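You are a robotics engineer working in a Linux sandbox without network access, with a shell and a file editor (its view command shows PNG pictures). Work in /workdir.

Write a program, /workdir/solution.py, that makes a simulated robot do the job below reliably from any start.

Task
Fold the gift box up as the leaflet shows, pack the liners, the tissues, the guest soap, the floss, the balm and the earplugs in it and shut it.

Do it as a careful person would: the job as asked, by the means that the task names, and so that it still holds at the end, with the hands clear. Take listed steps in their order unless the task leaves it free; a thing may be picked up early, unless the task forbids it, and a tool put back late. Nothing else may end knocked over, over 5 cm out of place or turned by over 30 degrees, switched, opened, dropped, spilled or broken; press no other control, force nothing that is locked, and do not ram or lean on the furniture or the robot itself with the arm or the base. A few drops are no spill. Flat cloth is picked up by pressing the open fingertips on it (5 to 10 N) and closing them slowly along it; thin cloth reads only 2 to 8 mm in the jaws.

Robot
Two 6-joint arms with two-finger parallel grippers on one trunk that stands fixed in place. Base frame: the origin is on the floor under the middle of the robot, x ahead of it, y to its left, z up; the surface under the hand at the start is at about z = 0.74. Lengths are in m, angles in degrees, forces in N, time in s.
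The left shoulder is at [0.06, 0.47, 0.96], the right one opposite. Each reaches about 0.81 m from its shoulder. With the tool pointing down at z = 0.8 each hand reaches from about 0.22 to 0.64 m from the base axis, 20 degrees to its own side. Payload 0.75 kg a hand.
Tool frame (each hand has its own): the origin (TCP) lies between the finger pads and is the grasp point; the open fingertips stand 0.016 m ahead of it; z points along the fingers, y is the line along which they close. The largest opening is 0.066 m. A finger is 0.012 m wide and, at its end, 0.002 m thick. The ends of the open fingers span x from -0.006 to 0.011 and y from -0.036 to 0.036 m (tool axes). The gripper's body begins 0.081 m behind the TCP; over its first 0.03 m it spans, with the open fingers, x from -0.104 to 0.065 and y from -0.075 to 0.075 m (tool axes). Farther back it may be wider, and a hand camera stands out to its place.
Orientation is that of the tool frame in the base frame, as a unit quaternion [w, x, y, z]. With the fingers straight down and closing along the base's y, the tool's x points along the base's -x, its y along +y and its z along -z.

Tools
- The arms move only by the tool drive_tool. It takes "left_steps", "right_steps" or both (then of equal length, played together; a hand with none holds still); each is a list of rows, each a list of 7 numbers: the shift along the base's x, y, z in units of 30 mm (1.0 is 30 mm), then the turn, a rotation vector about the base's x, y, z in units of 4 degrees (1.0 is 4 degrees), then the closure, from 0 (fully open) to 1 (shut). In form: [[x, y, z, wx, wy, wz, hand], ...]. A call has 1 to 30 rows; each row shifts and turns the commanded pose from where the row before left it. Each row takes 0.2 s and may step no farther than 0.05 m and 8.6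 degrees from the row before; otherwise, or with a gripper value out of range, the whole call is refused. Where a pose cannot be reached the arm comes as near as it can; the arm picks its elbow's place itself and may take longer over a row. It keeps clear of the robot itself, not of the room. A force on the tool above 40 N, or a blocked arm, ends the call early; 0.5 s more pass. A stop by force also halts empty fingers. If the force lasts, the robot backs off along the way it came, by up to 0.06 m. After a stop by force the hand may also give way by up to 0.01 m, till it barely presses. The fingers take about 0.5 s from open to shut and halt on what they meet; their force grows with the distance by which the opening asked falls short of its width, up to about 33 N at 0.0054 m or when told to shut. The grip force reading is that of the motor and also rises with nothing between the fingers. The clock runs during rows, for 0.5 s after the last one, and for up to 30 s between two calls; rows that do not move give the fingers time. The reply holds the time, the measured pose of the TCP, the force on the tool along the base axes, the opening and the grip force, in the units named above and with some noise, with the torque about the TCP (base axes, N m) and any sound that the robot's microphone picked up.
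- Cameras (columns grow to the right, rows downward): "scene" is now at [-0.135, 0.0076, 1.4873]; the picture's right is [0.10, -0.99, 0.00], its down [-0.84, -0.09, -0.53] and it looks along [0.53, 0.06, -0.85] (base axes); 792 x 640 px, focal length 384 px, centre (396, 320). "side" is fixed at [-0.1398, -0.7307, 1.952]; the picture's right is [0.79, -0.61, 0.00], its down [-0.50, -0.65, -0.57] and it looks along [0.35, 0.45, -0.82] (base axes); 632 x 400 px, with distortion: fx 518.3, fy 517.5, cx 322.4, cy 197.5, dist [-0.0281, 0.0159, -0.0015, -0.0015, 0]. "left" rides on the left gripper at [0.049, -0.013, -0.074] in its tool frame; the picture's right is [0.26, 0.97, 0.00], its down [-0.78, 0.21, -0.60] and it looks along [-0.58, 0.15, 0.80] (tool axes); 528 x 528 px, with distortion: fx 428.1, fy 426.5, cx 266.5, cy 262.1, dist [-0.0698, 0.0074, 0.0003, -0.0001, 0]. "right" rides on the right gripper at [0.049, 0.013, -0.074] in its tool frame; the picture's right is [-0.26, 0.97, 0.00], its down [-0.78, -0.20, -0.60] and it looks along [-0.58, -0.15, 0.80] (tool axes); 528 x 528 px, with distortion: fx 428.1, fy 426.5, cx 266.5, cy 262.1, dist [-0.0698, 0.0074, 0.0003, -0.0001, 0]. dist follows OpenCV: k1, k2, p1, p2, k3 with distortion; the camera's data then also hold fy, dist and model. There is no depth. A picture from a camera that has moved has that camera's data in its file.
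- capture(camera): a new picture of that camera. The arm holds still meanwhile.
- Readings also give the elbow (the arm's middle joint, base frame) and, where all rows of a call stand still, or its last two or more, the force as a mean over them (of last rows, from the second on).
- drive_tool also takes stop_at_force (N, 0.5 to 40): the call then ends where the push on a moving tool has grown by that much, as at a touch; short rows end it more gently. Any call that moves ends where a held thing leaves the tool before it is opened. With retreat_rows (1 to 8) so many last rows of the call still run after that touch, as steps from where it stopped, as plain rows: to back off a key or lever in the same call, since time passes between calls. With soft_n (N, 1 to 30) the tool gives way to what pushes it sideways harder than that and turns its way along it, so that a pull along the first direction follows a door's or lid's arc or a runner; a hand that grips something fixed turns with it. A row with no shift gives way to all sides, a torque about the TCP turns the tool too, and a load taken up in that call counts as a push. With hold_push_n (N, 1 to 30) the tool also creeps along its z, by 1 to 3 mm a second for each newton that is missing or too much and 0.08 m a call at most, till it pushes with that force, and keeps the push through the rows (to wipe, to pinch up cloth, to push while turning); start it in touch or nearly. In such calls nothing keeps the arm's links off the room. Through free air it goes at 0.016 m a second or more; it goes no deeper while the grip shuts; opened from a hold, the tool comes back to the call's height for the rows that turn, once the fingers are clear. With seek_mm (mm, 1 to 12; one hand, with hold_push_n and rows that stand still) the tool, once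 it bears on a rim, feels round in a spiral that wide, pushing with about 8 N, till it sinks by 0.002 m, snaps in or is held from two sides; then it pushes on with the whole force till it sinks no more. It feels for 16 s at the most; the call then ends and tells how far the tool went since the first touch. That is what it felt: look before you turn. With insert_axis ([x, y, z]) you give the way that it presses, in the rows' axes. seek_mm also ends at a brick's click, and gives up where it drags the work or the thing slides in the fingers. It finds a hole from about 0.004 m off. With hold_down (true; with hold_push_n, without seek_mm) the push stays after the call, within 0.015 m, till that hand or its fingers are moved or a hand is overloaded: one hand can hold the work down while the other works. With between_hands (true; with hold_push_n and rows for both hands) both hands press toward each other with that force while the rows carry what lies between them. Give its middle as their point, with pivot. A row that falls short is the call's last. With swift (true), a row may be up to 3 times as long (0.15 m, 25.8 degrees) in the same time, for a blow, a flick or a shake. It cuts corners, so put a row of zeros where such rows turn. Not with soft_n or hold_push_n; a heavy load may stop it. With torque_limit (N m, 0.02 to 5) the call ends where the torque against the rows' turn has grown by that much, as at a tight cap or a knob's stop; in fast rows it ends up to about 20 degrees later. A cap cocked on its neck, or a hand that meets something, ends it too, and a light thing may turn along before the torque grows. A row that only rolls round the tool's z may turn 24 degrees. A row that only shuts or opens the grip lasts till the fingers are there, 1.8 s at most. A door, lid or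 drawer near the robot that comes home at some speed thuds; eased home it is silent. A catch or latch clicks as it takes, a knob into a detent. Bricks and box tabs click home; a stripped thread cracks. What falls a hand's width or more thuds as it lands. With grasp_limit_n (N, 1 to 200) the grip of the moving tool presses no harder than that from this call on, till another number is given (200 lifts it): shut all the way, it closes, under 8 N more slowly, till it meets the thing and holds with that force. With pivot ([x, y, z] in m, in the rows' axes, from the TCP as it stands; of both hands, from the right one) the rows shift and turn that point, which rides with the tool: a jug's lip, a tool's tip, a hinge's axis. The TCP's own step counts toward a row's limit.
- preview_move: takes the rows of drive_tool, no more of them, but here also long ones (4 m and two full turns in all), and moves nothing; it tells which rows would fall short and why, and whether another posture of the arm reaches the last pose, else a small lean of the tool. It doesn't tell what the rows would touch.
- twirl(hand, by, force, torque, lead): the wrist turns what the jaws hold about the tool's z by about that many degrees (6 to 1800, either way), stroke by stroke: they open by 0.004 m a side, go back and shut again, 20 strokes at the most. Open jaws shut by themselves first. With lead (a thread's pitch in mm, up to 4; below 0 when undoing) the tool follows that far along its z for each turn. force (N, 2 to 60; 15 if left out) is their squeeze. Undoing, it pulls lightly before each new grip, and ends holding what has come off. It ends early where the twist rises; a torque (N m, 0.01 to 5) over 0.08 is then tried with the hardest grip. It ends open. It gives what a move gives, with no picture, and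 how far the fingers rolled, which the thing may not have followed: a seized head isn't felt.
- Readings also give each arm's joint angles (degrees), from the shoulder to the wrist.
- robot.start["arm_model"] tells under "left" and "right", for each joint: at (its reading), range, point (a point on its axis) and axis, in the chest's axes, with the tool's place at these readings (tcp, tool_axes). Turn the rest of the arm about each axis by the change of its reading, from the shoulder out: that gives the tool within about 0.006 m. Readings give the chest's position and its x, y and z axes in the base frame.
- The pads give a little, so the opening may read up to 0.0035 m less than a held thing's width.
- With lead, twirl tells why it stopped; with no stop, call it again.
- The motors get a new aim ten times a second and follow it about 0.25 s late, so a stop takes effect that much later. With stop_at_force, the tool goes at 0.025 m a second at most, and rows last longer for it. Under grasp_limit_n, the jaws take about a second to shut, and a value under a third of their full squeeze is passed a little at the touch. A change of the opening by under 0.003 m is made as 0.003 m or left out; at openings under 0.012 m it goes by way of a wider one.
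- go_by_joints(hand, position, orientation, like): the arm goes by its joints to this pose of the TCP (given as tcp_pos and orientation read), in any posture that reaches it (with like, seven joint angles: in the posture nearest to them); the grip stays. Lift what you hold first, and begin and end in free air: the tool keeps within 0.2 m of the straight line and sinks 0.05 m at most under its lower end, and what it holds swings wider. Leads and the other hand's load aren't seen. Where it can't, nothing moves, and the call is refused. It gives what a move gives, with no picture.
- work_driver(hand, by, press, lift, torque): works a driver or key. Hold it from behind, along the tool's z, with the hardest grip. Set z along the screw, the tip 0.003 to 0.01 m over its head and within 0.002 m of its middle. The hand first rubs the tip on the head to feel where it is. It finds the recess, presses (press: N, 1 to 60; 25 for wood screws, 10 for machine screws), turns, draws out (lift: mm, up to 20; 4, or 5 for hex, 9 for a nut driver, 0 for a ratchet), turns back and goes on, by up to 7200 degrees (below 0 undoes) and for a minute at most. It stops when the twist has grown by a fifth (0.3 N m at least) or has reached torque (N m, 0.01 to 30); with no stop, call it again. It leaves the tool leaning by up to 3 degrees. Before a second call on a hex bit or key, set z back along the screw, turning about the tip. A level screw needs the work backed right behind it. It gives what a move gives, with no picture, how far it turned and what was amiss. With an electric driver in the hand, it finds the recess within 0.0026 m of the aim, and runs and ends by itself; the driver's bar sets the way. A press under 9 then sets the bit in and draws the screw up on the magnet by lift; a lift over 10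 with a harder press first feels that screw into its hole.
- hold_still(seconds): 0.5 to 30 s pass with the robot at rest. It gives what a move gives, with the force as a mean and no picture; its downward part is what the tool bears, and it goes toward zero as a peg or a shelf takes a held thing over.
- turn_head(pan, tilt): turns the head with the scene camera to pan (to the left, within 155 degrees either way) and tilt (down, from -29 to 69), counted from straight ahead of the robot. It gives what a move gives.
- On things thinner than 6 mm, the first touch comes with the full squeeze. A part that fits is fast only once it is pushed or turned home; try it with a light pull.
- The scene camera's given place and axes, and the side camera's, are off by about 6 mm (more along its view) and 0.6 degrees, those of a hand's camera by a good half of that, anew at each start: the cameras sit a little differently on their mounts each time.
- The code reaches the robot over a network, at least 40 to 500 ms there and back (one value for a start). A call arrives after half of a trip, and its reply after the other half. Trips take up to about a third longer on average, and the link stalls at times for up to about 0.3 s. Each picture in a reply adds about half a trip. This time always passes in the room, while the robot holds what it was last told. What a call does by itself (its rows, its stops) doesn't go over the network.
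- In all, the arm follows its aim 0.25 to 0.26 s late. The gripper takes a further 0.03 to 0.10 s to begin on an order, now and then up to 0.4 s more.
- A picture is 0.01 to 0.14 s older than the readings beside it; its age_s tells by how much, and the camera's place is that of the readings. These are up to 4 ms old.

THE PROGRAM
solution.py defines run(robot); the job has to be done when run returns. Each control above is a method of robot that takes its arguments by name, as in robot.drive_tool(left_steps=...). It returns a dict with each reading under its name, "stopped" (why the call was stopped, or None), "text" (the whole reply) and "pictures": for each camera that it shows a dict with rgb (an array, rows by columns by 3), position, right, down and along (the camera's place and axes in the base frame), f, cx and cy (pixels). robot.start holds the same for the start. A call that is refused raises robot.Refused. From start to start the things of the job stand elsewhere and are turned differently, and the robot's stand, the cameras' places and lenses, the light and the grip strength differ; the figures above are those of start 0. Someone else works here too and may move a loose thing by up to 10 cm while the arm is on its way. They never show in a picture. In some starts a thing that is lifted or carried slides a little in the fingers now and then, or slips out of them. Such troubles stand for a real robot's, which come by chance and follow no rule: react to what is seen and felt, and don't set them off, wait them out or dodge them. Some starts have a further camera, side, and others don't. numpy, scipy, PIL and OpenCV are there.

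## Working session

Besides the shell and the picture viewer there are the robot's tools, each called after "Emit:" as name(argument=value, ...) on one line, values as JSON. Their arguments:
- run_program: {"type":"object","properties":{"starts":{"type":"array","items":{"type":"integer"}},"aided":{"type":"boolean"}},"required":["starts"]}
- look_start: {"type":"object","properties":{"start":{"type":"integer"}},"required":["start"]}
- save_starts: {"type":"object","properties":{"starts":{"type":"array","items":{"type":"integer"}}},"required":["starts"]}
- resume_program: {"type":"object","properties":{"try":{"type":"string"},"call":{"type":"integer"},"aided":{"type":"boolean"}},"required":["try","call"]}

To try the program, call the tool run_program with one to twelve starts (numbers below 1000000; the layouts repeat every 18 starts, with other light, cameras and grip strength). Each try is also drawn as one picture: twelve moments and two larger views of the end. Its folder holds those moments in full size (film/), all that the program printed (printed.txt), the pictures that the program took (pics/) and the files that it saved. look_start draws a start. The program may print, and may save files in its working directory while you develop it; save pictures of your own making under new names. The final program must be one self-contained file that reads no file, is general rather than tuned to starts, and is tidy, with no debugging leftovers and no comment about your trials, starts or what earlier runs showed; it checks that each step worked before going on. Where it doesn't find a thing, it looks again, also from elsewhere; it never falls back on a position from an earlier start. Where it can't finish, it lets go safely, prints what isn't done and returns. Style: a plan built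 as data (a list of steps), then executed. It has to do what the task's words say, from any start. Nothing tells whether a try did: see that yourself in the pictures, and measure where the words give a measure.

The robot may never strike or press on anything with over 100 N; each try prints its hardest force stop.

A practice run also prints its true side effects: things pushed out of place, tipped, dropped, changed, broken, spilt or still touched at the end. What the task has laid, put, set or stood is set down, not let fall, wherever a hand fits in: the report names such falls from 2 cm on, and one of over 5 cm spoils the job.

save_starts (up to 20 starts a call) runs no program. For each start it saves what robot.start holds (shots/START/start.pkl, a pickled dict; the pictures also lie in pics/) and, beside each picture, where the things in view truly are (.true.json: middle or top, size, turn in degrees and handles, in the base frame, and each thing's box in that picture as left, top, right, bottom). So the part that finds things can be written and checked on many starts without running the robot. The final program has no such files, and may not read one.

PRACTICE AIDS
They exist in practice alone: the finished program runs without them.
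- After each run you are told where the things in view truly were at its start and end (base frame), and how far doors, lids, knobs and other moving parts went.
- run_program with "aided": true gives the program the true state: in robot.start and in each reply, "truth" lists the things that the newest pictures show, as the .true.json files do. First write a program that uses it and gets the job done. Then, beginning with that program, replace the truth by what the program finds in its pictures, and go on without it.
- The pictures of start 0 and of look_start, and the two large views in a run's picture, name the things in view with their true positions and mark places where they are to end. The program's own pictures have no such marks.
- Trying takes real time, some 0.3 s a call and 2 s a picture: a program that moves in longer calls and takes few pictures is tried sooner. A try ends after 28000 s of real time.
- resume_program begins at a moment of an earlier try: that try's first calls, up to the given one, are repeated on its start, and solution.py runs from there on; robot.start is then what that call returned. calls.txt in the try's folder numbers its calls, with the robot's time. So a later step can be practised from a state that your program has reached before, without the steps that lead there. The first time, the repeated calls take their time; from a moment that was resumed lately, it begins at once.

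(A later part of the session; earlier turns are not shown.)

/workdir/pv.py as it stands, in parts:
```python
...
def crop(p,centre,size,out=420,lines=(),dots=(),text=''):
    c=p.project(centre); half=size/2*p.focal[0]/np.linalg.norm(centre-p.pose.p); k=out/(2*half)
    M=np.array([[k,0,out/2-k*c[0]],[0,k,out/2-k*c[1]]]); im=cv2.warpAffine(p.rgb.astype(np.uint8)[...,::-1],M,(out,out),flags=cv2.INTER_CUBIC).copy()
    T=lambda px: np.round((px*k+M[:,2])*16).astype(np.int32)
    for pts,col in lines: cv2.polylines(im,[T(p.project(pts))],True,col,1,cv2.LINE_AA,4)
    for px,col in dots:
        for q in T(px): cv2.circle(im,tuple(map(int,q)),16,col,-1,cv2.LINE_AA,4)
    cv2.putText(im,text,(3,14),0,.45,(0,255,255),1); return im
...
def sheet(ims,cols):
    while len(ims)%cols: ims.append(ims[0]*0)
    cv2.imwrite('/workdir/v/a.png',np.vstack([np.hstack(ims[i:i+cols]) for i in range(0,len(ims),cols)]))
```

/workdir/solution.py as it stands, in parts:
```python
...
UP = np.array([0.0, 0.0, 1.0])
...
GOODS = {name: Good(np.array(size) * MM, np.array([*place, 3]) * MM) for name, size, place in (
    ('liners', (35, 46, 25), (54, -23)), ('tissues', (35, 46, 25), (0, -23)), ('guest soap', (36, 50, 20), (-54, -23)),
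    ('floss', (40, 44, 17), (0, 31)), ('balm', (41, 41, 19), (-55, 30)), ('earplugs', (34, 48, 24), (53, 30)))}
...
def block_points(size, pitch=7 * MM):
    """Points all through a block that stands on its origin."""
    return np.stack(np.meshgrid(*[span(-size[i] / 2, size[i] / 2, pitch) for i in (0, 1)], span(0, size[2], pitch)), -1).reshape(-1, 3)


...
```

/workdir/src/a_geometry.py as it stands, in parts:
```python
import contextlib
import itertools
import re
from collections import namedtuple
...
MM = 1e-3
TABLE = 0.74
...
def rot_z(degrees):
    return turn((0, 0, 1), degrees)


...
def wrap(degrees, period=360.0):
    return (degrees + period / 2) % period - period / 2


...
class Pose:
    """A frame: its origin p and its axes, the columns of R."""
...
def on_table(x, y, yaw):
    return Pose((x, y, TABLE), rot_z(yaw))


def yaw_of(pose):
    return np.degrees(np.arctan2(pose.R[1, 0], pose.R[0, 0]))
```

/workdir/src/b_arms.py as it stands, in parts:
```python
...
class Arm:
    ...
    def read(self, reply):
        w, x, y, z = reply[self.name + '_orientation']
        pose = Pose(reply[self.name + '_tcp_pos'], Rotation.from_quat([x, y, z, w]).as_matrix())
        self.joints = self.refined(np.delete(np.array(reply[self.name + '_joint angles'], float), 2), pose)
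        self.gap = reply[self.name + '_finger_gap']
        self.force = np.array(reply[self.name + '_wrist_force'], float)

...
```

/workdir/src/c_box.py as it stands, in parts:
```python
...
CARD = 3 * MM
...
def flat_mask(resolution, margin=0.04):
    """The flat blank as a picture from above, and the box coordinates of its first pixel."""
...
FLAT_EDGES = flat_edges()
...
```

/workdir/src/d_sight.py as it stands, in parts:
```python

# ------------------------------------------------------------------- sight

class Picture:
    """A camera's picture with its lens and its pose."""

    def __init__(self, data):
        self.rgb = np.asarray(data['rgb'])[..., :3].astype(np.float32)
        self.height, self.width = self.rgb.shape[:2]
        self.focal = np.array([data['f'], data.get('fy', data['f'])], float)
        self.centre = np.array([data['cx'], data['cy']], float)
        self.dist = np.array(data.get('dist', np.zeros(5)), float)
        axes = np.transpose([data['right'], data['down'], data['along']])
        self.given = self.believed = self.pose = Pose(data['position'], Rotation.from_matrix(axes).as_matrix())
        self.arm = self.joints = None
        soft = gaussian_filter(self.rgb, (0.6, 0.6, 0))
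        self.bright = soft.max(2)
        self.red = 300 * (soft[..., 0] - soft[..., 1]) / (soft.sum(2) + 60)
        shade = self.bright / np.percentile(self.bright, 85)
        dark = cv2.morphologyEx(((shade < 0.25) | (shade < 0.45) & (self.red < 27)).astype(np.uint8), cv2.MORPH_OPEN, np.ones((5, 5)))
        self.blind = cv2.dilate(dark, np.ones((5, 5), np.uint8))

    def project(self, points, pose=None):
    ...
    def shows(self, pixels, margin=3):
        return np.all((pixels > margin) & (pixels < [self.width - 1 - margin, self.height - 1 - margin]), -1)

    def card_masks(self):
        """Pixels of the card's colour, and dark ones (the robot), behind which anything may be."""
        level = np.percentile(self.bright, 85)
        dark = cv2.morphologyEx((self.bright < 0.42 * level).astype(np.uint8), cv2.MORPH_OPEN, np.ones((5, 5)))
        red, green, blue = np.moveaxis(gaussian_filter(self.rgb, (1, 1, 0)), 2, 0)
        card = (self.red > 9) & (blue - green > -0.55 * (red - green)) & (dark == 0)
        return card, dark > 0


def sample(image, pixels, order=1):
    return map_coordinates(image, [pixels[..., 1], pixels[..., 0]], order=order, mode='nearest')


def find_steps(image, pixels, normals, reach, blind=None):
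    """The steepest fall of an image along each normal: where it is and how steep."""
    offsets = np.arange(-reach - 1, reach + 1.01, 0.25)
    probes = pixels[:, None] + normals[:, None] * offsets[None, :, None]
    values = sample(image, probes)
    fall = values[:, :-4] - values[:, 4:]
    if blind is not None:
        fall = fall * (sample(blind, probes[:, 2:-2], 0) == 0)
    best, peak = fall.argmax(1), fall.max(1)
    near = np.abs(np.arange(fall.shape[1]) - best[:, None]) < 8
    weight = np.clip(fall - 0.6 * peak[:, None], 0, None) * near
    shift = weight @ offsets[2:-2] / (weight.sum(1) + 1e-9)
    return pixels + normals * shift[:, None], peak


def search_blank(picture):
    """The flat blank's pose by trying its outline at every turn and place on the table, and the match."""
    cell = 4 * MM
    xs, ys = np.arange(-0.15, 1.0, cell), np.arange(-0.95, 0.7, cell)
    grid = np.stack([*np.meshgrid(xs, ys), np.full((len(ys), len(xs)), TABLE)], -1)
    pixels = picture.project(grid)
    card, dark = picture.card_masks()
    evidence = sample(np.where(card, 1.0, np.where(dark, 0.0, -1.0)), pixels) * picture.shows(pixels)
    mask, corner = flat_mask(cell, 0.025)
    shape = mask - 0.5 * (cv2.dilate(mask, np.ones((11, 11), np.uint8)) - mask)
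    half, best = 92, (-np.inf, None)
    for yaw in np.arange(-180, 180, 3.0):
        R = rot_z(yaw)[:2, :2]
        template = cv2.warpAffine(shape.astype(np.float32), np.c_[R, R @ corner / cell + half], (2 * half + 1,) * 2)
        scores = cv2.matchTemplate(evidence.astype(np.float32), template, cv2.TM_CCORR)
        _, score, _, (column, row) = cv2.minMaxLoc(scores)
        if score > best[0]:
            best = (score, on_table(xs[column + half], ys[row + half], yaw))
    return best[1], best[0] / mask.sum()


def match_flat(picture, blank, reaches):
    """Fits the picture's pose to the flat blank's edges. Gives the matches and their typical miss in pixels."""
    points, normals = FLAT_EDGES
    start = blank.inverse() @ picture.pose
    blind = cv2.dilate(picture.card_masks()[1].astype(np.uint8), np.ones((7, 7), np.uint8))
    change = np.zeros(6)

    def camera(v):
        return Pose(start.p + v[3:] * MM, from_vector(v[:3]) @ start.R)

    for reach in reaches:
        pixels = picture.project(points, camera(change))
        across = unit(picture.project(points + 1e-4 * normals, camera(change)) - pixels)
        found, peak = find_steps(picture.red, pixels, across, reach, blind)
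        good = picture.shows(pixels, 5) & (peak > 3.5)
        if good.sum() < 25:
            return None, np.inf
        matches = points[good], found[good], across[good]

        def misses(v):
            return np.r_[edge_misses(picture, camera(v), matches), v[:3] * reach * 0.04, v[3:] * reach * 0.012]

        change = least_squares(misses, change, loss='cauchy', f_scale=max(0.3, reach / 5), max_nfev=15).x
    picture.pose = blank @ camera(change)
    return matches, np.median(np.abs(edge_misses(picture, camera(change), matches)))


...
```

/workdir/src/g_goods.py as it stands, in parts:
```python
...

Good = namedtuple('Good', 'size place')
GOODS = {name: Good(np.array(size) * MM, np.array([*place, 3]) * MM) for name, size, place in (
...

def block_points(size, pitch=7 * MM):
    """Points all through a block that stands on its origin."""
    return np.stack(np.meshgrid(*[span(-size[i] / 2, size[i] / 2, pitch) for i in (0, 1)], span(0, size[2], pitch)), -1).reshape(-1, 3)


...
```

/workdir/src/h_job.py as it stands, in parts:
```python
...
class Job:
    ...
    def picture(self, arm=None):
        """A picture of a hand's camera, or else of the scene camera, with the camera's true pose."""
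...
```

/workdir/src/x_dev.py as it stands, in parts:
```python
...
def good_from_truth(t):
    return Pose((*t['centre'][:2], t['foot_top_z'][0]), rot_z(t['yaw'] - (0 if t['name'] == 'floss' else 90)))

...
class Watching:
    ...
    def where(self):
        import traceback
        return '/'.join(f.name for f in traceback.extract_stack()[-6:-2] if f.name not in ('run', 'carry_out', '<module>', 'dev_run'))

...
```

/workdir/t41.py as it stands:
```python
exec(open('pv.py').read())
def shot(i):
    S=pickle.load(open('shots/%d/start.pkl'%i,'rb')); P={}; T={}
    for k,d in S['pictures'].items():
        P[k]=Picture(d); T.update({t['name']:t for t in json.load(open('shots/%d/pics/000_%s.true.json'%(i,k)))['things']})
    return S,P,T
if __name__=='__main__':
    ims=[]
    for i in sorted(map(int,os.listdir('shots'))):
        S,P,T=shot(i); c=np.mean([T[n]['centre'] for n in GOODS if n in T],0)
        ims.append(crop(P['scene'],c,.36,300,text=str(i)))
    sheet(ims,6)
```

View /workdir/v/a.png

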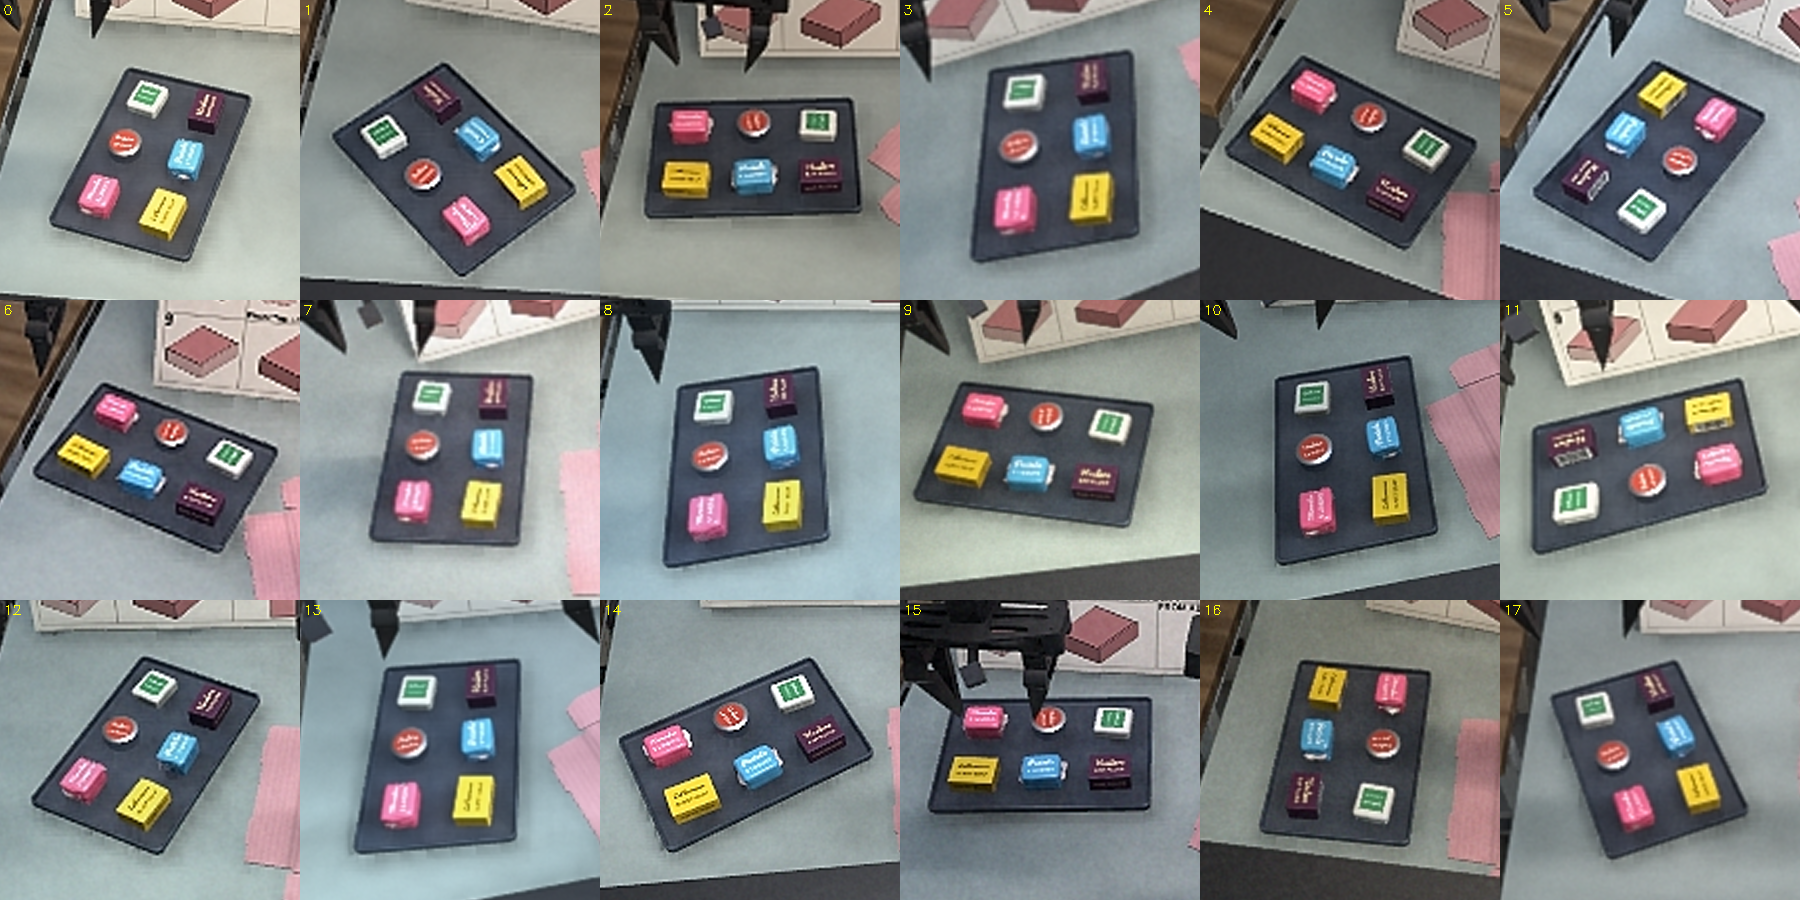

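```bash
cd /workdir; cat > t42.py <<'E'
exec(open('t41.py').read().split("if __name__")[0])
import matplotlib; 
E
python3 -c "import matplotlib" ; cat > t42.py <<'E'
exec(open('t41.py').read().split("if __name__")[0])
def hsv(p): return cv2.cvtColor(gaussian_filter(p.rgb,(.6,.6,0))/255,cv2.COLOR_RGB2HSV)
R={n:[] for n in list(GOODS)+['card','tray','table']}
for i in range(18):
    S,P,T=shot(i)
    for k in ('scene','left','right'):
        p=P[k]; H=hsv(p); lvl=np.percentile(p.bright,85)/255
        def stat(pts):
            px=p.project(pts)
            if not p.shows(px).all(): return None
            v=np.stack([sample(H[...,c],px,0) for c in range(3)],1); v=v[v[:,1]>=np.percentile(v[:,1],50)]
            v[:,0]=wrap(v[:,0]); return [i,k[0],*np.median(v,0)/[1,1,lvl]]
        for n in GOODS:
            if n in T:
                t=T[n]; G=good_from_truth(t); s=stat(G(block_points(np.array([.016,.016,0]),.002)+[0,0,GOODS[n].size[2]]))
                if s: R[n].append(s)
        b=T['gift box']; s=stat(np.array(b['centre'])+block_points(np.array([.08,.08,0]),.005))
        if s: R['card'].append(s)
        if 'goods tray' in T:
            b=T['goods tray']; s=stat(on_table(*b['centre'][:2],b['yaw'])(block_points(np.array([.01,.15,0]),.005)))
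            if s: R['tray'].append(s)
for n,v in R.items():
    print(n,' '.join('%d%s:%.0f/%.0f/%.0f'%(a,b,h,s*100,w*100) for a,b,h,s,w in v))
E
python3 t42.py
```

```text
liners 0s:-22/41/136 1s:-22/38/138 2s:-14/50/165 2l:-17/59/130 3s:-23/46/152 4s:-17/53/133 4l:-22/55/171 5s:-33/30/133 5l:-23/51/131 6s:-25/42/129 6l:-20/54/152 7s:-27/37/133 8s:-35/34/135 8l:-31/44/125 9s:-14/49/150 9l:-16/54/125 10s:-20/51/148 11s:-20/30/142 11l:-30/34/104 11r:-16/48/102 12s:-26/36/134 12l:-24/46/130 13s:-30/38/142 13l:-28/40/124 14s:-22/46/135 15s:-23/49/141 15l:-23/55/127 16s:-12/48/151 17s:-18/51/156 17l:-21/53/139
tissues 0s:-167/43/136 0l:-165/55/118 1s:-159/46/122 1l:-160/61/125 2s:-161/42/143 2l:-159/61/105 3s:-157/52/145 3l:-160/56/113 4s:-161/54/119 5s:-165/40/132 5l:-159/60/132 6s:-157/46/133 6l:-158/60/146 7s:-165/38/137 7l:-167/44/107 8s:-167/42/139 8l:-164/52/127 9s:-164/48/140 9l:-164/57/118 10s:-158/53/141 10l:-159/59/118 11s:-166/39/137 11l:-169/50/104 12s:-164/49/134 12l:-161/58/122 13s:-162/53/145 13l:-160/57/125 13r:-162/14/24 14s:-162/52/138 15s:-155/53/131 15l:-157/64/130 16s:-161/49/125 17s:-157/47/149 17l:-158/59/134
guest soap 0s:53/57/132 1s:49/74/134 2s:45/86/135 2l:47/81/119 3s:50/76/136 4s:47/79/115 4l:52/76/162 5s:52/74/115 5l:52/69/130 6s:49/75/142 6l:49/78/148 7s:55/55/129 8s:57/61/133 9s:48/84/125 9l:49/81/121 10s:49/82/118 11s:52/69/136 11l:59/60/104 11r:40/9/22 12s:54/66/127 12l:54/48/125 13s:56/66/137 13l:56/48/127 13r:58/67/107 14s:51/82/124 15s:47/81/100 15l:53/76/118 16s:46/82/134 17s:48/82/141 17l:54/61/141 17r:47/80/119
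floss 0s:133/34/101 0l:139/48/86 1s:140/38/79 1l:142/52/79 2s:133/40/93 2l:13/20/16 2r:153/8/21 3s:142/31/98 3l:136/48/77 4s:137/37/68 4l:-146/28/56 5s:149/41/94 6s:140/36/89 7s:138/31/105 7l:130/14/73 8s:149/39/99 8l:148/52/85 9s:127/25/106 9l:136/46/80 10s:146/48/76 10l:123/16/66 11s:135/42/101 11l:145/46/74 12s:145/42/87 12l:143/37/89 13s:151/43/98 13l:-144/34/39 14s:144/42/93 14r:128/5/18 15s:146/42/85 15l:-144/29/50 16s:132/35/100 17s:140/35/100 17l:143/49/84
balm 0s:7/58/123 0l:7/62/106 1s:6/56/110 1l:7/60/123 2s:7/64/126 2l:5/70/97 3s:5/48/126 3l:6/68/106 4s:6/54/97 4l:5/57/123 5s:4/47/112 5l:4/42/116 6s:4/51/109 6l:-114/9/15 7s:6/49/120 7l:6/67/99 8s:4/48/117 8l:5/61/109 9s:6/36/124 9l:7/67/107 10s:5/56/103 10l:6/65/98 11s:8/57/129 11l:5/49/92 12s:6/53/108 12l:5/59/109 13s:2/38/115 13l:-143/29/57 14s:5/53/108 15s:4/57/106 15l:3/44/92 16s:8/53/112 17s:5/49/129 17l:5/60/112
earplugs 0s:-21/39/61 0l:157/10/17 1s:-25/38/53 1l:-41/40/46 2s:1/38/75 2r:-42/44/37 3s:-42/27/54 3l:39/15/19 4s:-29/38/44 5s:-30/27/58 5l:-56/42/43 6s:-33/40/56 7s:-22/33/64 7l:42/7/16 8s:-22/29/61 8l:-48/35/47 9s:-26/38/62 10s:-21/26/61 10l:-38/42/43 11s:-4/32/66 11l:-50/37/37 12s:-44/34/53 12l:-162/9/15 13s:-55/31/51 13l:-134/27/43 13r:-155/11/11 14s:-44/40/52 14r:-41/43/37 15s:-33/32/58 15l:-155/24/23 16s:-3/37/59 17s:-7/29/72 17l:-45/38/47
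card 0s:-2/27/133 0r:-5/25/93 1s:-2/29/133 1r:2/29/98 2s:-1/30/158 2r:-7/26/104 3s:-11/26/142 3r:-4/28/100 4s:-7/30/92 5s:-18/24/127 5r:-13/25/99 6s:-10/29/146 6r:-13/27/99 7s:-12/20/137 8s:-20/18/137 8r:-12/23/101 9s:1/27/145 10s:-13/24/132 10r:-9/28/100 11s:-0/20/151 11r:0/25/100 12s:-13/24/120 12r:-8/27/91 13s:-28/19/136 13r:-22/21/102 14s:-13/25/134 14r:-8/27/101 15s:-17/27/132 15r:-16/25/103 16s:2/30/138 17s:-11/26/157 17r:-7/28/101
tray 0s:-137/13/57 1s:-140/21/50 2s:-149/37/55 2l:-135/17/39 3s:-140/24/56 4s:-155/44/70 5s:-141/29/52 5l:-141/27/53 6s:-137/22/55 6l:-135/18/54 7s:-134/17/58 8s:-144/30/62 8l:-143/24/61 9s:-150/31/57 9l:-149/14/44 10s:-145/26/50 11s:-145/17/61 11l:-148/26/49 13s:-145/33/57 13l:-143/28/52 14s:-90/50/136 15s:-149/47/96 15l:-146/32/49 16s:-142/15/48 17s:-137/20/56 17l:-141/19/56
table Traceback (most recent call last):
  File "<string>", line 1, in <module>
    import matplotlib
ModuleNotFoundError: No module named 'matplotlib'
```

```bash
cd /workdir; cat > t42.py <<'E'
exec(open('t41.py').read().split("if __name__")[0])
def chroma(rgb):
    s=rgb.sum(-1)+30
    return (rgb[...,0]-rgb[...,1]/2-rgb[...,2]/2)/s+1j*.866*(rgb[...,1]-rgb[...,2])/s
R={n:[] for n in list(GOODS)+['card','tray']}
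for i in range(18):
    S,P,T=shot(i); b=T['gift box']; blank=on_table(*b['centre'][:2],b['yaw']+180)
    for k in ('scene','left'):
        p=P[k]; pts,nr=FLAT_EDGES
        def med(pts,top=False):
            px=p.project(pts); ok=p.shows(px); px=px[ok]
            if len(px)<10: return None
            v=np.stack([sample(p.rgb[...,c],px,0) for c in range(3)],1); v=v[v.max(1)>40] if not top else v
            if top: a=np.abs(chroma(v/table*table.mean())); v=v[a>=np.median(a)]
            return np.median(v,0) if len(v) else None
        table=med(blank(pts+.02*nr)); card=med(blank(pts-.02*nr))
        if table is None or card is None: continue
        cc=chroma(card/table*table.mean()); R['card'].append('%d%s:%.0f/%.2f/%.2f'%(i,k[0],np.degrees(np.angle(cc)),abs(cc),card.max()/table.max()))
        for n in GOODS:
            if n in T:
                v=med(good_from_truth(T[n])(block_points(np.array([.016,.016,0]),.002)+[0,0,GOODS[n].size[2]]),True)
                if v is None: continue
                c=chroma(v/table*table.mean()); R[n].append('%d%s:%.0f/%.1f/%.1f'%(i,k[0],np.degrees(np.angle(c)),abs(c/cc),v.max()/table.max()))
        if 'goods tray' in T:
            t=T['goods tray']; v=med(on_table(*t['centre'][:2],t['yaw'])(block_points(np.array([.15,.2,0]),.005)))
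            if v is None: continue
            c=chroma(v/table*table.mean()); R['tray'].append('%d%s:%.0f/%.1f/%.2f'%(i,k[0],np.degrees(np.angle(c)),abs(c/cc),v.max()/table.max()))
for n,v in R.items(): print(n,*v)
E
python3 t42.py
```

```text
liners 0s:-29/1.8/1.2 1s:-25/1.4/1.5 2s:-16/2.0/1.5 3s:-18/1.8/1.4 4s:-15/2.0/2.1 5s:-21/1.3/1.3 6s:-24/1.5/1.3 7s:-28/2.0/1.3 8s:-23/1.7/1.2 9s:-17/2.4/1.5 10s:-16/2.2/1.5 10l:-9/2.3/2.8 11s:-24/1.4/1.3 12s:-21/1.6/1.2 13s:-16/1.7/1.3 13l:-17/1.8/1.3 14s:-18/1.9/1.3 15s:-17/2.1/1.4 16s:-17/2.1/1.5 17s:-16/2.1/1.4
tissues 0s:-162/2.1/1.3 1s:-158/1.8/1.3 1l:-157/2.2/1.3 2s:-159/1.6/1.2 3s:-158/1.6/1.4 4s:-162/1.7/1.7 5s:-165/1.3/1.4 6s:-159/1.9/1.2 7s:-164/1.9/1.3 8s:-169/1.4/1.2 9s:-162/2.5/1.4 10s:-157/1.8/1.4 10l:-166/1.6/2.6 11s:-160/1.8/1.2 12s:-164/1.8/1.3 13s:-169/1.8/1.4 13l:-162/1.6/1.3 14s:-161/1.9/1.4 15s:-157/1.9/1.3 16s:-158/2.2/1.2 17s:-158/1.6/1.3
guest soap 0s:58/2.2/1.3 1s:50/2.8/1.6 2s:47/3.7/1.2 3s:48/3.1/1.2 4s:47/2.9/1.8 5s:49/3.4/1.1 6s:50/3.1/1.4 7s:55/2.8/1.3 8s:50/2.9/1.2 9s:51/4.6/1.2 10s:47/3.6/1.1 11s:50/3.4/1.2 12s:50/2.7/1.3 13s:52/3.2/1.3 13l:46/1.9/1.3 14s:48/3.9/1.1 15s:47/3.8/1.0 16s:49/3.7/1.4 17s:46/3.2/1.3
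floss 0s:136/1.8/0.8 1s:143/1.9/0.7 1l:143/1.8/0.8 2s:136/1.6/0.8 3s:135/0.9/0.9 4s:133/1.6/0.9 5s:143/1.6/0.9 6s:138/1.6/0.7 7s:138/1.5/0.9 8s:140/1.4/0.8 9s:138/1.3/1.0 10s:142/1.6/0.7 10l:99/0.6/1.8 11s:139/2.0/0.8 12s:140/1.8/0.8 13s:134/1.1/0.9 13l:-136/0.6/0.4 14s:139/1.6/0.9 15s:138/1.6/0.8 16s:136/1.4/0.9 17s:131/1.1/0.8
balm 0s:5/3.6/1.1 1s:6/2.6/1.1 1l:4/2.8/1.3 2s:5/3.2/1.1 3s:4/2.2/1.1 4s:5/3.0/1.4 5s:3/2.9/1.1 6s:2/2.6/1.1 7s:4/3.3/1.1 8s:4/3.2/1.0 9s:1/3.4/1.2 10s:5/3.0/1.0 10l:7/2.8/2.2 11s:6/3.6/1.1 12s:5/3.3/1.0 13s:6/2.2/1.0 13l:-129/0.5/0.6 14s:5/3.5/1.0 15s:4/3.3/1.0 16s:7/2.4/1.0 17s:4/2.5/1.1
earplugs 0s:-16/1.9/0.5 1s:-32/1.5/0.5 1l:-42/1.3/0.5 2s:-9/1.5/0.5 3s:-21/1.0/0.6 4s:-12/1.6/0.6 5s:-27/1.3/0.4 6s:-35/1.7/0.4 7s:-29/1.6/0.6 8s:-24/1.4/0.4 9s:-28/1.6/0.6 10s:-12/1.3/0.4 10l:-27/1.2/0.9 11s:-16/1.5/0.5 12s:-25/1.4/0.4 13s:-36/1.3/0.5 13l:-61/0.8/0.4 14s:-31/1.7/0.5 15s:-31/1.3/0.5 16s:-15/1.4/0.5 17s:-5/1.2/0.6
card 0s:-8/0.08/1.28 1s:-6/0.10/1.40 1l:-8/0.10/1.27 2s:-5/0.11/1.41 3s:-6/0.11/1.32 4s:-6/0.12/1.37 5s:-7/0.10/1.29 6s:-9/0.10/1.38 7s:-11/0.07/1.28 8s:-7/0.09/1.19 9s:-7/0.08/1.31 10s:-6/0.11/1.29 10l:7/0.12/2.38 11s:-8/0.08/1.31 12s:-7/0.10/1.25 13s:-5/0.09/1.17 13l:-8/0.11/1.22 14s:-7/0.10/1.32 15s:-6/0.11/1.29 16s:-8/0.09/1.35 17s:-8/0.11/1.36
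tray 0s:-122/0.5/0.50 1s:-130/0.6/0.55 1l:-127/0.5/0.55 2s:-120/0.4/0.46 3s:-125/0.4/0.49 4s:-133/0.3/0.58 5s:-126/0.5/0.53 6s:-118/0.4/0.49 7s:-121/0.6/0.54 8s:-129/0.6/0.52 9s:-147/0.7/0.51 10s:-128/0.4/0.48 10l:-123/0.0/0.99 11s:-129/0.6/0.52 13s:-145/0.5/0.54 13l:-120/0.4/0.56 14s:-126/0.4/0.54 15s:-124/0.4/0.47 16s:-133/0.5/0.46 17s:-120/0.4/0.50
```

```bash
cd /workdir; cp -r src /tmp/src_bak1; python3 - <<'E'
import re
s=open('src/d_sight.py').read()
s=s.replace("""    def __init__(self, data):
        self.rgb = np.asarray(data['rgb'])[..., :3].astype(np.float32)
""","""    def __init__(self, data, grey=(1, 1, 1)):
        self.rgb, self.grey = np.asarray(data['rgb'])[..., :3].astype(np.float32), np.array(grey, np.float32)
""")
s=s.replace("""        return card, dark > 0

""","""        return card, dark > 0

    def table_colour(self, blank):
        \"\"\"The colour that the table has around the flat blank, which serves as this camera's grey.\"\"\"
        pixels = self.project(blank(FLAT_EDGES[0] + 0.015 * FLAT_EDGES[1]))
        columns, rows = pixels[self.shows(pixels) & (sample(self.blind, pixels, 0) == 0)].astype(int).T
        colour = np.median(self.rgb[rows, columns], 0)
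        return colour / colour.mean()

    @functools.cached_property
    def colours(self):
        \"\"\"Each pixel's hue, its saturation, and its brightness beside the table's.\"\"\"
        red, green, blue = np.moveaxis(gaussian_filter(self.rgb, (0.6, 0.6, 0)) / self.grey, 2, 0)
        chroma = (red - green / 2 - blue / 2 + 0.866j * (green - blue)) / (red + green + blue + 30)
        return np.angle(chroma, deg=True), np.abs(chroma), self.bright / np.percentile(self.bright, 75)

    def from_above(self, image, xs, ys, height):
        \"\"\"An image of this picture's size, laid out on a level plane.\"\"\"
        pixels = self.project(np.stack([*np.meshgrid(xs, ys), np.full((len(ys), len(xs)), height)], -1))
        return (sample(image, pixels) * self.shows(pixels)).astype(np.float32)

""")
a=s.index('def search_blank'); b=s.index('def match_flat')
s=s[:a]+'''def search_shape(picture, evidence, mask, corner, yaws):
    """Tries a shape, given as a mask from above, at every turn and place on the table. Gives the best pose and its match."""
    xs, ys = np.arange(-0.15, 1.0, CELL), np.arange(-0.95, 0.8, CELL)
    evidence = picture.from_above(evidence, xs, ys, TABLE + CARD)
    shape = mask - 0.5 * (cv2.dilate(mask, np.ones((11, 11), np.uint8)) - mask)
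    half, best = 92, (-np.inf, None)
    for yaw in yaws:
        R = rot_z(yaw)[:2, :2]
        template = cv2.warpAffine(shape.astype(np.float32), np.c_[R, R @ corner / CELL + half], (2 * half + 1,) * 2)
        _, score, _, (column, row) = cv2.minMaxLoc(cv2.matchTemplate(evidence, template, cv2.TM_CCORR))
        if score > best[0]:
            best = (score, on_table(xs[column + half], ys[row + half], yaw))
    return best[1], best[0] / mask.sum()


def search_blank(picture):
    card, dark = picture.card_masks()
    return search_shape(picture, np.where(card, 1.0, np.where(dark, 0.0, -1.0)), *flat_mask(CELL, 0.025), np.arange(-180, 180, 3.0))


'''+s[b:]
s=s.replace('''# ------------------------------------------------------------------- sight

''','''# ------------------------------------------------------------------- sight

CELL = 4 * MM


''')
open('src/d_sight.py','w').write(s)
s=open('src/a_geometry.py').read()
s=s.replace('import itertools\n','import functools\nimport itertools\n')
open('src/a_geometry.py','w').write(s)

s=open('src/g_goods.py').read()
a=s.index('Good = namedtuple'); b=s.index('def block_points')
s=s[:a]+'''class Good:
    """One of the goods: its size and its place in the box (mm), and the colour of its wrapping or else of its label."""

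    def __init__(self, size, place, hues, saturation, brightness, label=0):
        self.size, self.place = np.array(size) * MM, np.array([*place, 3]) * MM
        self.hues, self.saturation, self.brightness, self.label = hues, saturation, brightness, label * MM

    def likeness(self, picture):
        """How much each pixel looks like it, from 0 to 1."""
        hue, saturation, brightness = picture.colours
        like = (np.clip((np.ptp(self.hues) / 2 - np.abs(wrap(hue - np.mean(self.hues)))) / 5 + 0.5, 0, 1)
                * np.clip(4 * (saturation / self.saturation - 1) + 0.5, 0, 1) * (self.brightness[0] < brightness) * (brightness < self.brightness[1]))
        lettering = int(5 * MM * picture.focal[0] / (picture.pose.p[2] - TABLE)) | 1
        return cv2.morphologyEx(like.astype(np.float32), cv2.MORPH_CLOSE, np.ones((max(lettering, 3),) * 2))

    def template(self, yaw, slant, half=50):
        """Its look from above in mm: for its coloured top, against what lies around its sides, which show at a slant."""
        extent = [self.label] * 2 if self.label else self.size[:2]
        top = np.array([[-1, -1], [1, -1], [1, 1], [-1, 1]]) * extent / MM / 2 @ rot_z(yaw)[:2, :2].T + half
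        template = np.zeros((2 * half + 1,) * 2, np.float32)
        outline = cv2.convexHull(np.round(16 * np.vstack([top, top + (not self.label) * slant * self.size[2] / MM])).astype(np.int32))
        cv2.polylines(template, [outline], True, -1, 12, shift=4)
        cv2.fillConvexPoly(template, outline, 0, shift=4)
        cv2.fillConvexPoly(template, np.round(16 * top).astype(np.int32), 1, shift=4)
        return template / np.sum(template > 0)


GOODS = {'liners': Good((35, 46, 25), (54, -23), (-45, -13), 0.125, (0.75, 9)),
         'tissues': Good((35, 46, 25), (0, -23), (-178, -145), 0.115, (0.6, 9)),
         'guest soap': Good((36, 50, 20), (-54, -23), (36, 72), 0.11, (0.6, 9)),
         'floss': Good((42, 42, 17), (0, 31), (115, 160), 0.075, (0.35, 9), label=30),
         'balm': Good((41, 41, 19), (-55, 30), (-2, 16), 0.19, (0.6, 9), label=28),
         'earplugs': Good((34, 48, 24), (53, 30), (-75, -15), 0.075, (0.1, 0.72))}
TRAY_SIZE = np.array([170, 250, 12]) * MM


def search_tray(picture):
    hue, saturation, brightness = picture.colours
    slate = (brightness > 0.25) & (brightness < 0.7) & (np.abs(wrap(hue + 130)) < 45) & (saturation > 0.012)
    mask = np.pad(np.ones(np.round(TRAY_SIZE[1::-1] / CELL).astype(int), np.uint8), 6)
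    evidence = np.where(slate, 1.0, np.where((brightness > 0.7) & (saturation < 0.05), -1.0, 0.0))
    return search_shape(picture, evidence, mask, -(np.array(mask.shape[::-1]) - 1) * CELL / 2, np.arange(-90, 90, 3.0))


def find_good(good, pictures, near=None):
    """A good's pose in the pictures, anywhere on the table or near a point, and how well they show it, up to 1."""
    likes, top = [good.likeness(picture) for picture in pictures], TABLE + CARD + good.size[2]
    if near is None:
        xs, ys, width = np.arange(0.12, 0.66, CELL), np.arange(-0.4, 0.55, CELL), int((good.label or good.size[0]) / CELL)
        plans = [picture.from_above(like, xs, ys, top) for picture, like in zip(pictures, likes)]
        _, _, _, (column, row) = cv2.minMaxLoc(sum(cv2.blur(plan, (width,) * 2) - cv2.blur(plan, (3 * width,) * 2) for plan in plans))
        near = np.array([xs[column], ys[row]])
    xs, ys = near[:2, None] + np.arange(-75, 76) * MM
    plans = [picture.from_above(like, xs, ys, top) for picture, like in zip(pictures, likes)]
    slants = [(picture.pose.p[:2] - near[:2]) / (picture.pose.p[2] - TABLE) for picture in pictures]
    best = (-np.inf, None, 0.0)
    for yaw in np.arange(0, 90 if good.label else 180, 2.5):
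        scores = np.array([cv2.matchTemplate(plan, good.template(yaw, slant), cv2.TM_CCORR) for plan, slant in zip(plans, slants)])
        _, score, _, (column, row) = cv2.minMaxLoc(scores.sum(0))
        if score > best[0]:
            best = (score, Pose((xs[column + 50], ys[row + 50], TABLE + CARD), rot_z(yaw)), scores[:, row, column].max())
    return best[1:]


'''+s[b:]
s=s.replace("own frame","own frame")
open('src/g_goods.py','w').write(s)
E
cat > t43.py <<'E'
exec(open('t41.py').read().split("if __name__")[0])
ims=[]
for i in range(18):
    S,P,T=shot(i); b=T['gift box']; blank=on_table(*b['centre'][:2],b['yaw']+180); p=P['scene']
    match_flat(p,blank,(12,9,6,3,2)); p.grey=p.table_colour(blank)
    t=time.time(); tray,m=search_tray(p); t1=time.time()-t; tt=T.get('goods tray')
    out='%d tray %.2f %s'%(i,m,'' if not tt else '%s %.0f'%(np.round((tray.p[:2]-tt['centre'][:2])/MM),wrap(yaw_of(tray)-tt['yaw'],180)))
    t=time.time()
    for n,g in GOODS.items():
        pose,q=find_good(g,[p]); G=good_from_truth(T[n])
        out+=' | %s %.2f %.0f,%.0f,%.0f'%(n[:3],q,*((pose.p-G.p)[:2]/MM),0 if n=='balm' else wrap(yaw_of(pose)-yaw_of(G),90 if g.label else 180))
    print(out,'%.1f %.1fs'%(t1,time.time()-t),flush=True)
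E
python3 t43.py
```

```text
Traceback (most recent call last):
  File "/workdir/t43.py", line 10, in <module>
    pose,q=find_good(g,[p]); G=good_from_truth(T[n])
           ~~~~~~~~~^^^^^^^
  File "<string>", line 1336, in find_good
cv2.error: OpenCV(4.12.0) /io/opencv/modules/imgproc/src/templmatch.cpp:1168: error: (-215:Assertion failed) (depth == CV_8U || depth == CV_32F) && type == _templ.type() && _img.dims() <= 2 in function 'matchTemplate'
```

```bash
cd /workdir; sed -i 's|return template / np.sum(template > 0)|return template / np.float32(np.sum(template > 0))|' src/g_goods.py; python3 t43.py
```

```text
0 tray 0.74 [4. 0.] 0 | lin 0.50 -10,-1,82 | tis 0.86 -1,1,0 | gue 0.90 2,0,-4 | flo 0.65 1,1,2 | bal 0.73 2,2,0 | ear 0.57 0,0,0 0.3 0.5s
1 tray 0.76 [7. 2.] 0 | lin 0.62 -1,-1,0 | tis 0.92 4,-3,-2 | gue 0.92 5,-1,2 | flo 0.70 5,0,5 | bal 0.74 5,1,0 | ear 0.69 4,-1,0 0.3 0.5s
2 tray 0.67 [7. 2.] -1 | lin 0.89 4,0,-2 | tis 0.87 4,0,-4 | gue 0.84 4,1,-3 | flo 0.57 3,-1,13 | bal 0.72 3,1,0 | ear 0.61 -12,-2,-2 0.3 0.5s
3 tray 0.71 [ 3. -1.] 1 | lin 0.93 -3,0,0 | tis 0.89 1,1,-1 | gue 0.92 2,0,-3 | flo 0.34 -2,0,-27 | bal 0.64 0,1,0 | ear 0.57 -2,0,-2 0.3 0.5s
4 tray 0.67 [3. 4.] 1 | lin 0.77 -1,-1,-2 | tis 0.91 0,0,-2 | gue 0.94 0,0,2 | flo 0.63 1,0,0 | bal 0.76 1,2,0 | ear 0.62 -2,-1,3 0.3 0.5s
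5 tray 0.69 [2. 3.] 1 | lin 0.70 -5,0,0 | tis 0.80 -1,-1,2 | gue 0.94 1,0,-0 | flo 0.61 0,0,3 | bal 0.64 0,0,0 | ear 0.68 -3,0,-2 0.3 0.5s
6 tray 0.69 [2. 2.] 2 | lin 0.89 -4,-2,1 | tis 0.92 -1,0,2 | gue 0.92 0,0,-0 | flo 0.58 -1,1,1 | bal 0.70 -1,1,0 | ear 0.84 -2,0,1 0.3 0.5s
7 tray 0.66 [4. 0.] 0 | lin 0.42 -9,0,78 | tis 0.66 1,0,-6 | gue 0.91 3,0,-5 | flo 0.48 3,-1,-34 | bal 0.49 5,1,0 | ear 0.38 -12,0,2 0.3 0.5s
8 tray 0.74 [0. 0.] 0 | lin 0.80 -6,-3,2 | tis 0.64 -14,-6,-70 | gue 0.93 2,0,1 | flo 0.59 0,1,-43 | bal 0.76 0,0,0 | ear 0.61 1,0,0 0.3 0.5s
9 tray 0.73 [7. 2.] 0 | lin 0.91 2,-2,-0 | tis 0.88 4,-1,-2 | gue 0.94 6,-1,-1 | flo 0.57 2,-1,-25 | bal 0.76 4,0,0 | ear 0.50 2,0,-2 0.3 0.5s
10 tray 0.79 [0. 1.] 1 | lin 0.83 -4,-1,3 | tis 0.91 -3,0,-1 | gue 0.95 -1,0,-0 | flo 0.67 -2,1,-12 | bal 0.78 -2,1,0 | ear 0.68 -2,2,1 0.3 0.5s
11 tray 0.67 [3. 3.] 1 | lin 0.62 -14,-3,0 | tis 0.78 2,-1,1 | gue 0.88 4,0,-1 | flo 0.63 2,0,15 | bal 0.68 2,1,0 | ear 0.53 1,0,0 0.3 0.5s
12 tray 0.73  | lin 0.81 -5,-4,86 | tis 0.90 0,1,-1 | gue 0.93 2,0,-0 | flo 0.63 0,1,-17 | bal 0.74 1,1,0 | ear 0.66 -1,-1,4 0.2 0.5s
13 tray 0.75 [ 3. -1.] 0 | lin 0.72 -1,-1,1 | tis 0.68 2,0,-3 | gue 0.92 4,0,-2 | flo 0.57 2,-1,-34 | bal 0.76 3,2,0 | ear 0.57 0,-1,-1 0.3 0.5s
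14 tray 0.73 [2. 4.] -1 | lin 0.88 -3,0,-2 | tis 0.88 0,1,-2 | gue 0.95 0,0,-1 | flo 0.70 -1,1,0 | bal 0.78 0,1,0 | ear 0.82 -2,1,0 0.3 0.5s
15 tray 0.68 [7. 3.] -1 | lin 0.89 4,0,-2 | tis 0.91 4,2,-1 | gue 0.95 4,1,2 | flo 0.65 3,1,-4 | bal 0.76 4,1,0 | ear 0.63 -12,-1,-4 0.3 0.5s
16 tray 0.75 [-1.  1.] 1 | lin 0.93 -3,0,-2 | tis 0.93 -2,0,-1 | gue 0.94 0,2,-0 | flo 0.64 0,0,-12 | bal 0.69 0,0,0 | ear 0.61 -3,0,1 0.2 0.5s
17 tray 0.71 [ 5. -2.] 0 | lin 0.92 3,-1,2 | tis 0.89 4,-2,2 | gue 0.89 6,-1,3 | flo 0.48 3,0,29 | bal 0.73 6,1,0 | ear 0.50 -11,-7,-0 0.2 0.5s
```

```bash
cd /workdir; cat > t44.py <<'E'
exec(open('t41.py').read().split("if __name__")[0])
def show(p,g,pose,size=.085,out=150):
    q=Picture.__new__(Picture); q.__dict__=dict(p.__dict__); q.rgb=np.repeat(g.likeness(p)[...,None]*255,3,2)
    top=pose(np.array([[-1,-1,1],[1,-1,1],[1,1,1],[-1,1,1]])*g.size*[.5,.5,1])
    return np.vstack([crop(p,pose.p+UP*.015,size,out),crop(q,pose.p+UP*.015,size,out,lines=[(top,(0,255,0))])])
if __name__=='__main__':
  ims=[]
  for i in map(int,sys.argv[1:]):
    S,P,T=shot(i); b=T['gift box']; blank=on_table(*b['centre'][:2],b['yaw']+180); p=P['scene']
    match_flat(p,blank,(12,9,6,3,2)); p.grey=p.table_colour(blank)
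    for n,g in GOODS.items(): ims.append(show(p,g,find_good(g,[p])[0]))
  sheet(ims,12)
E
python3 t44.py 0 7 8 11 2 3
```

```text
(no output)
```

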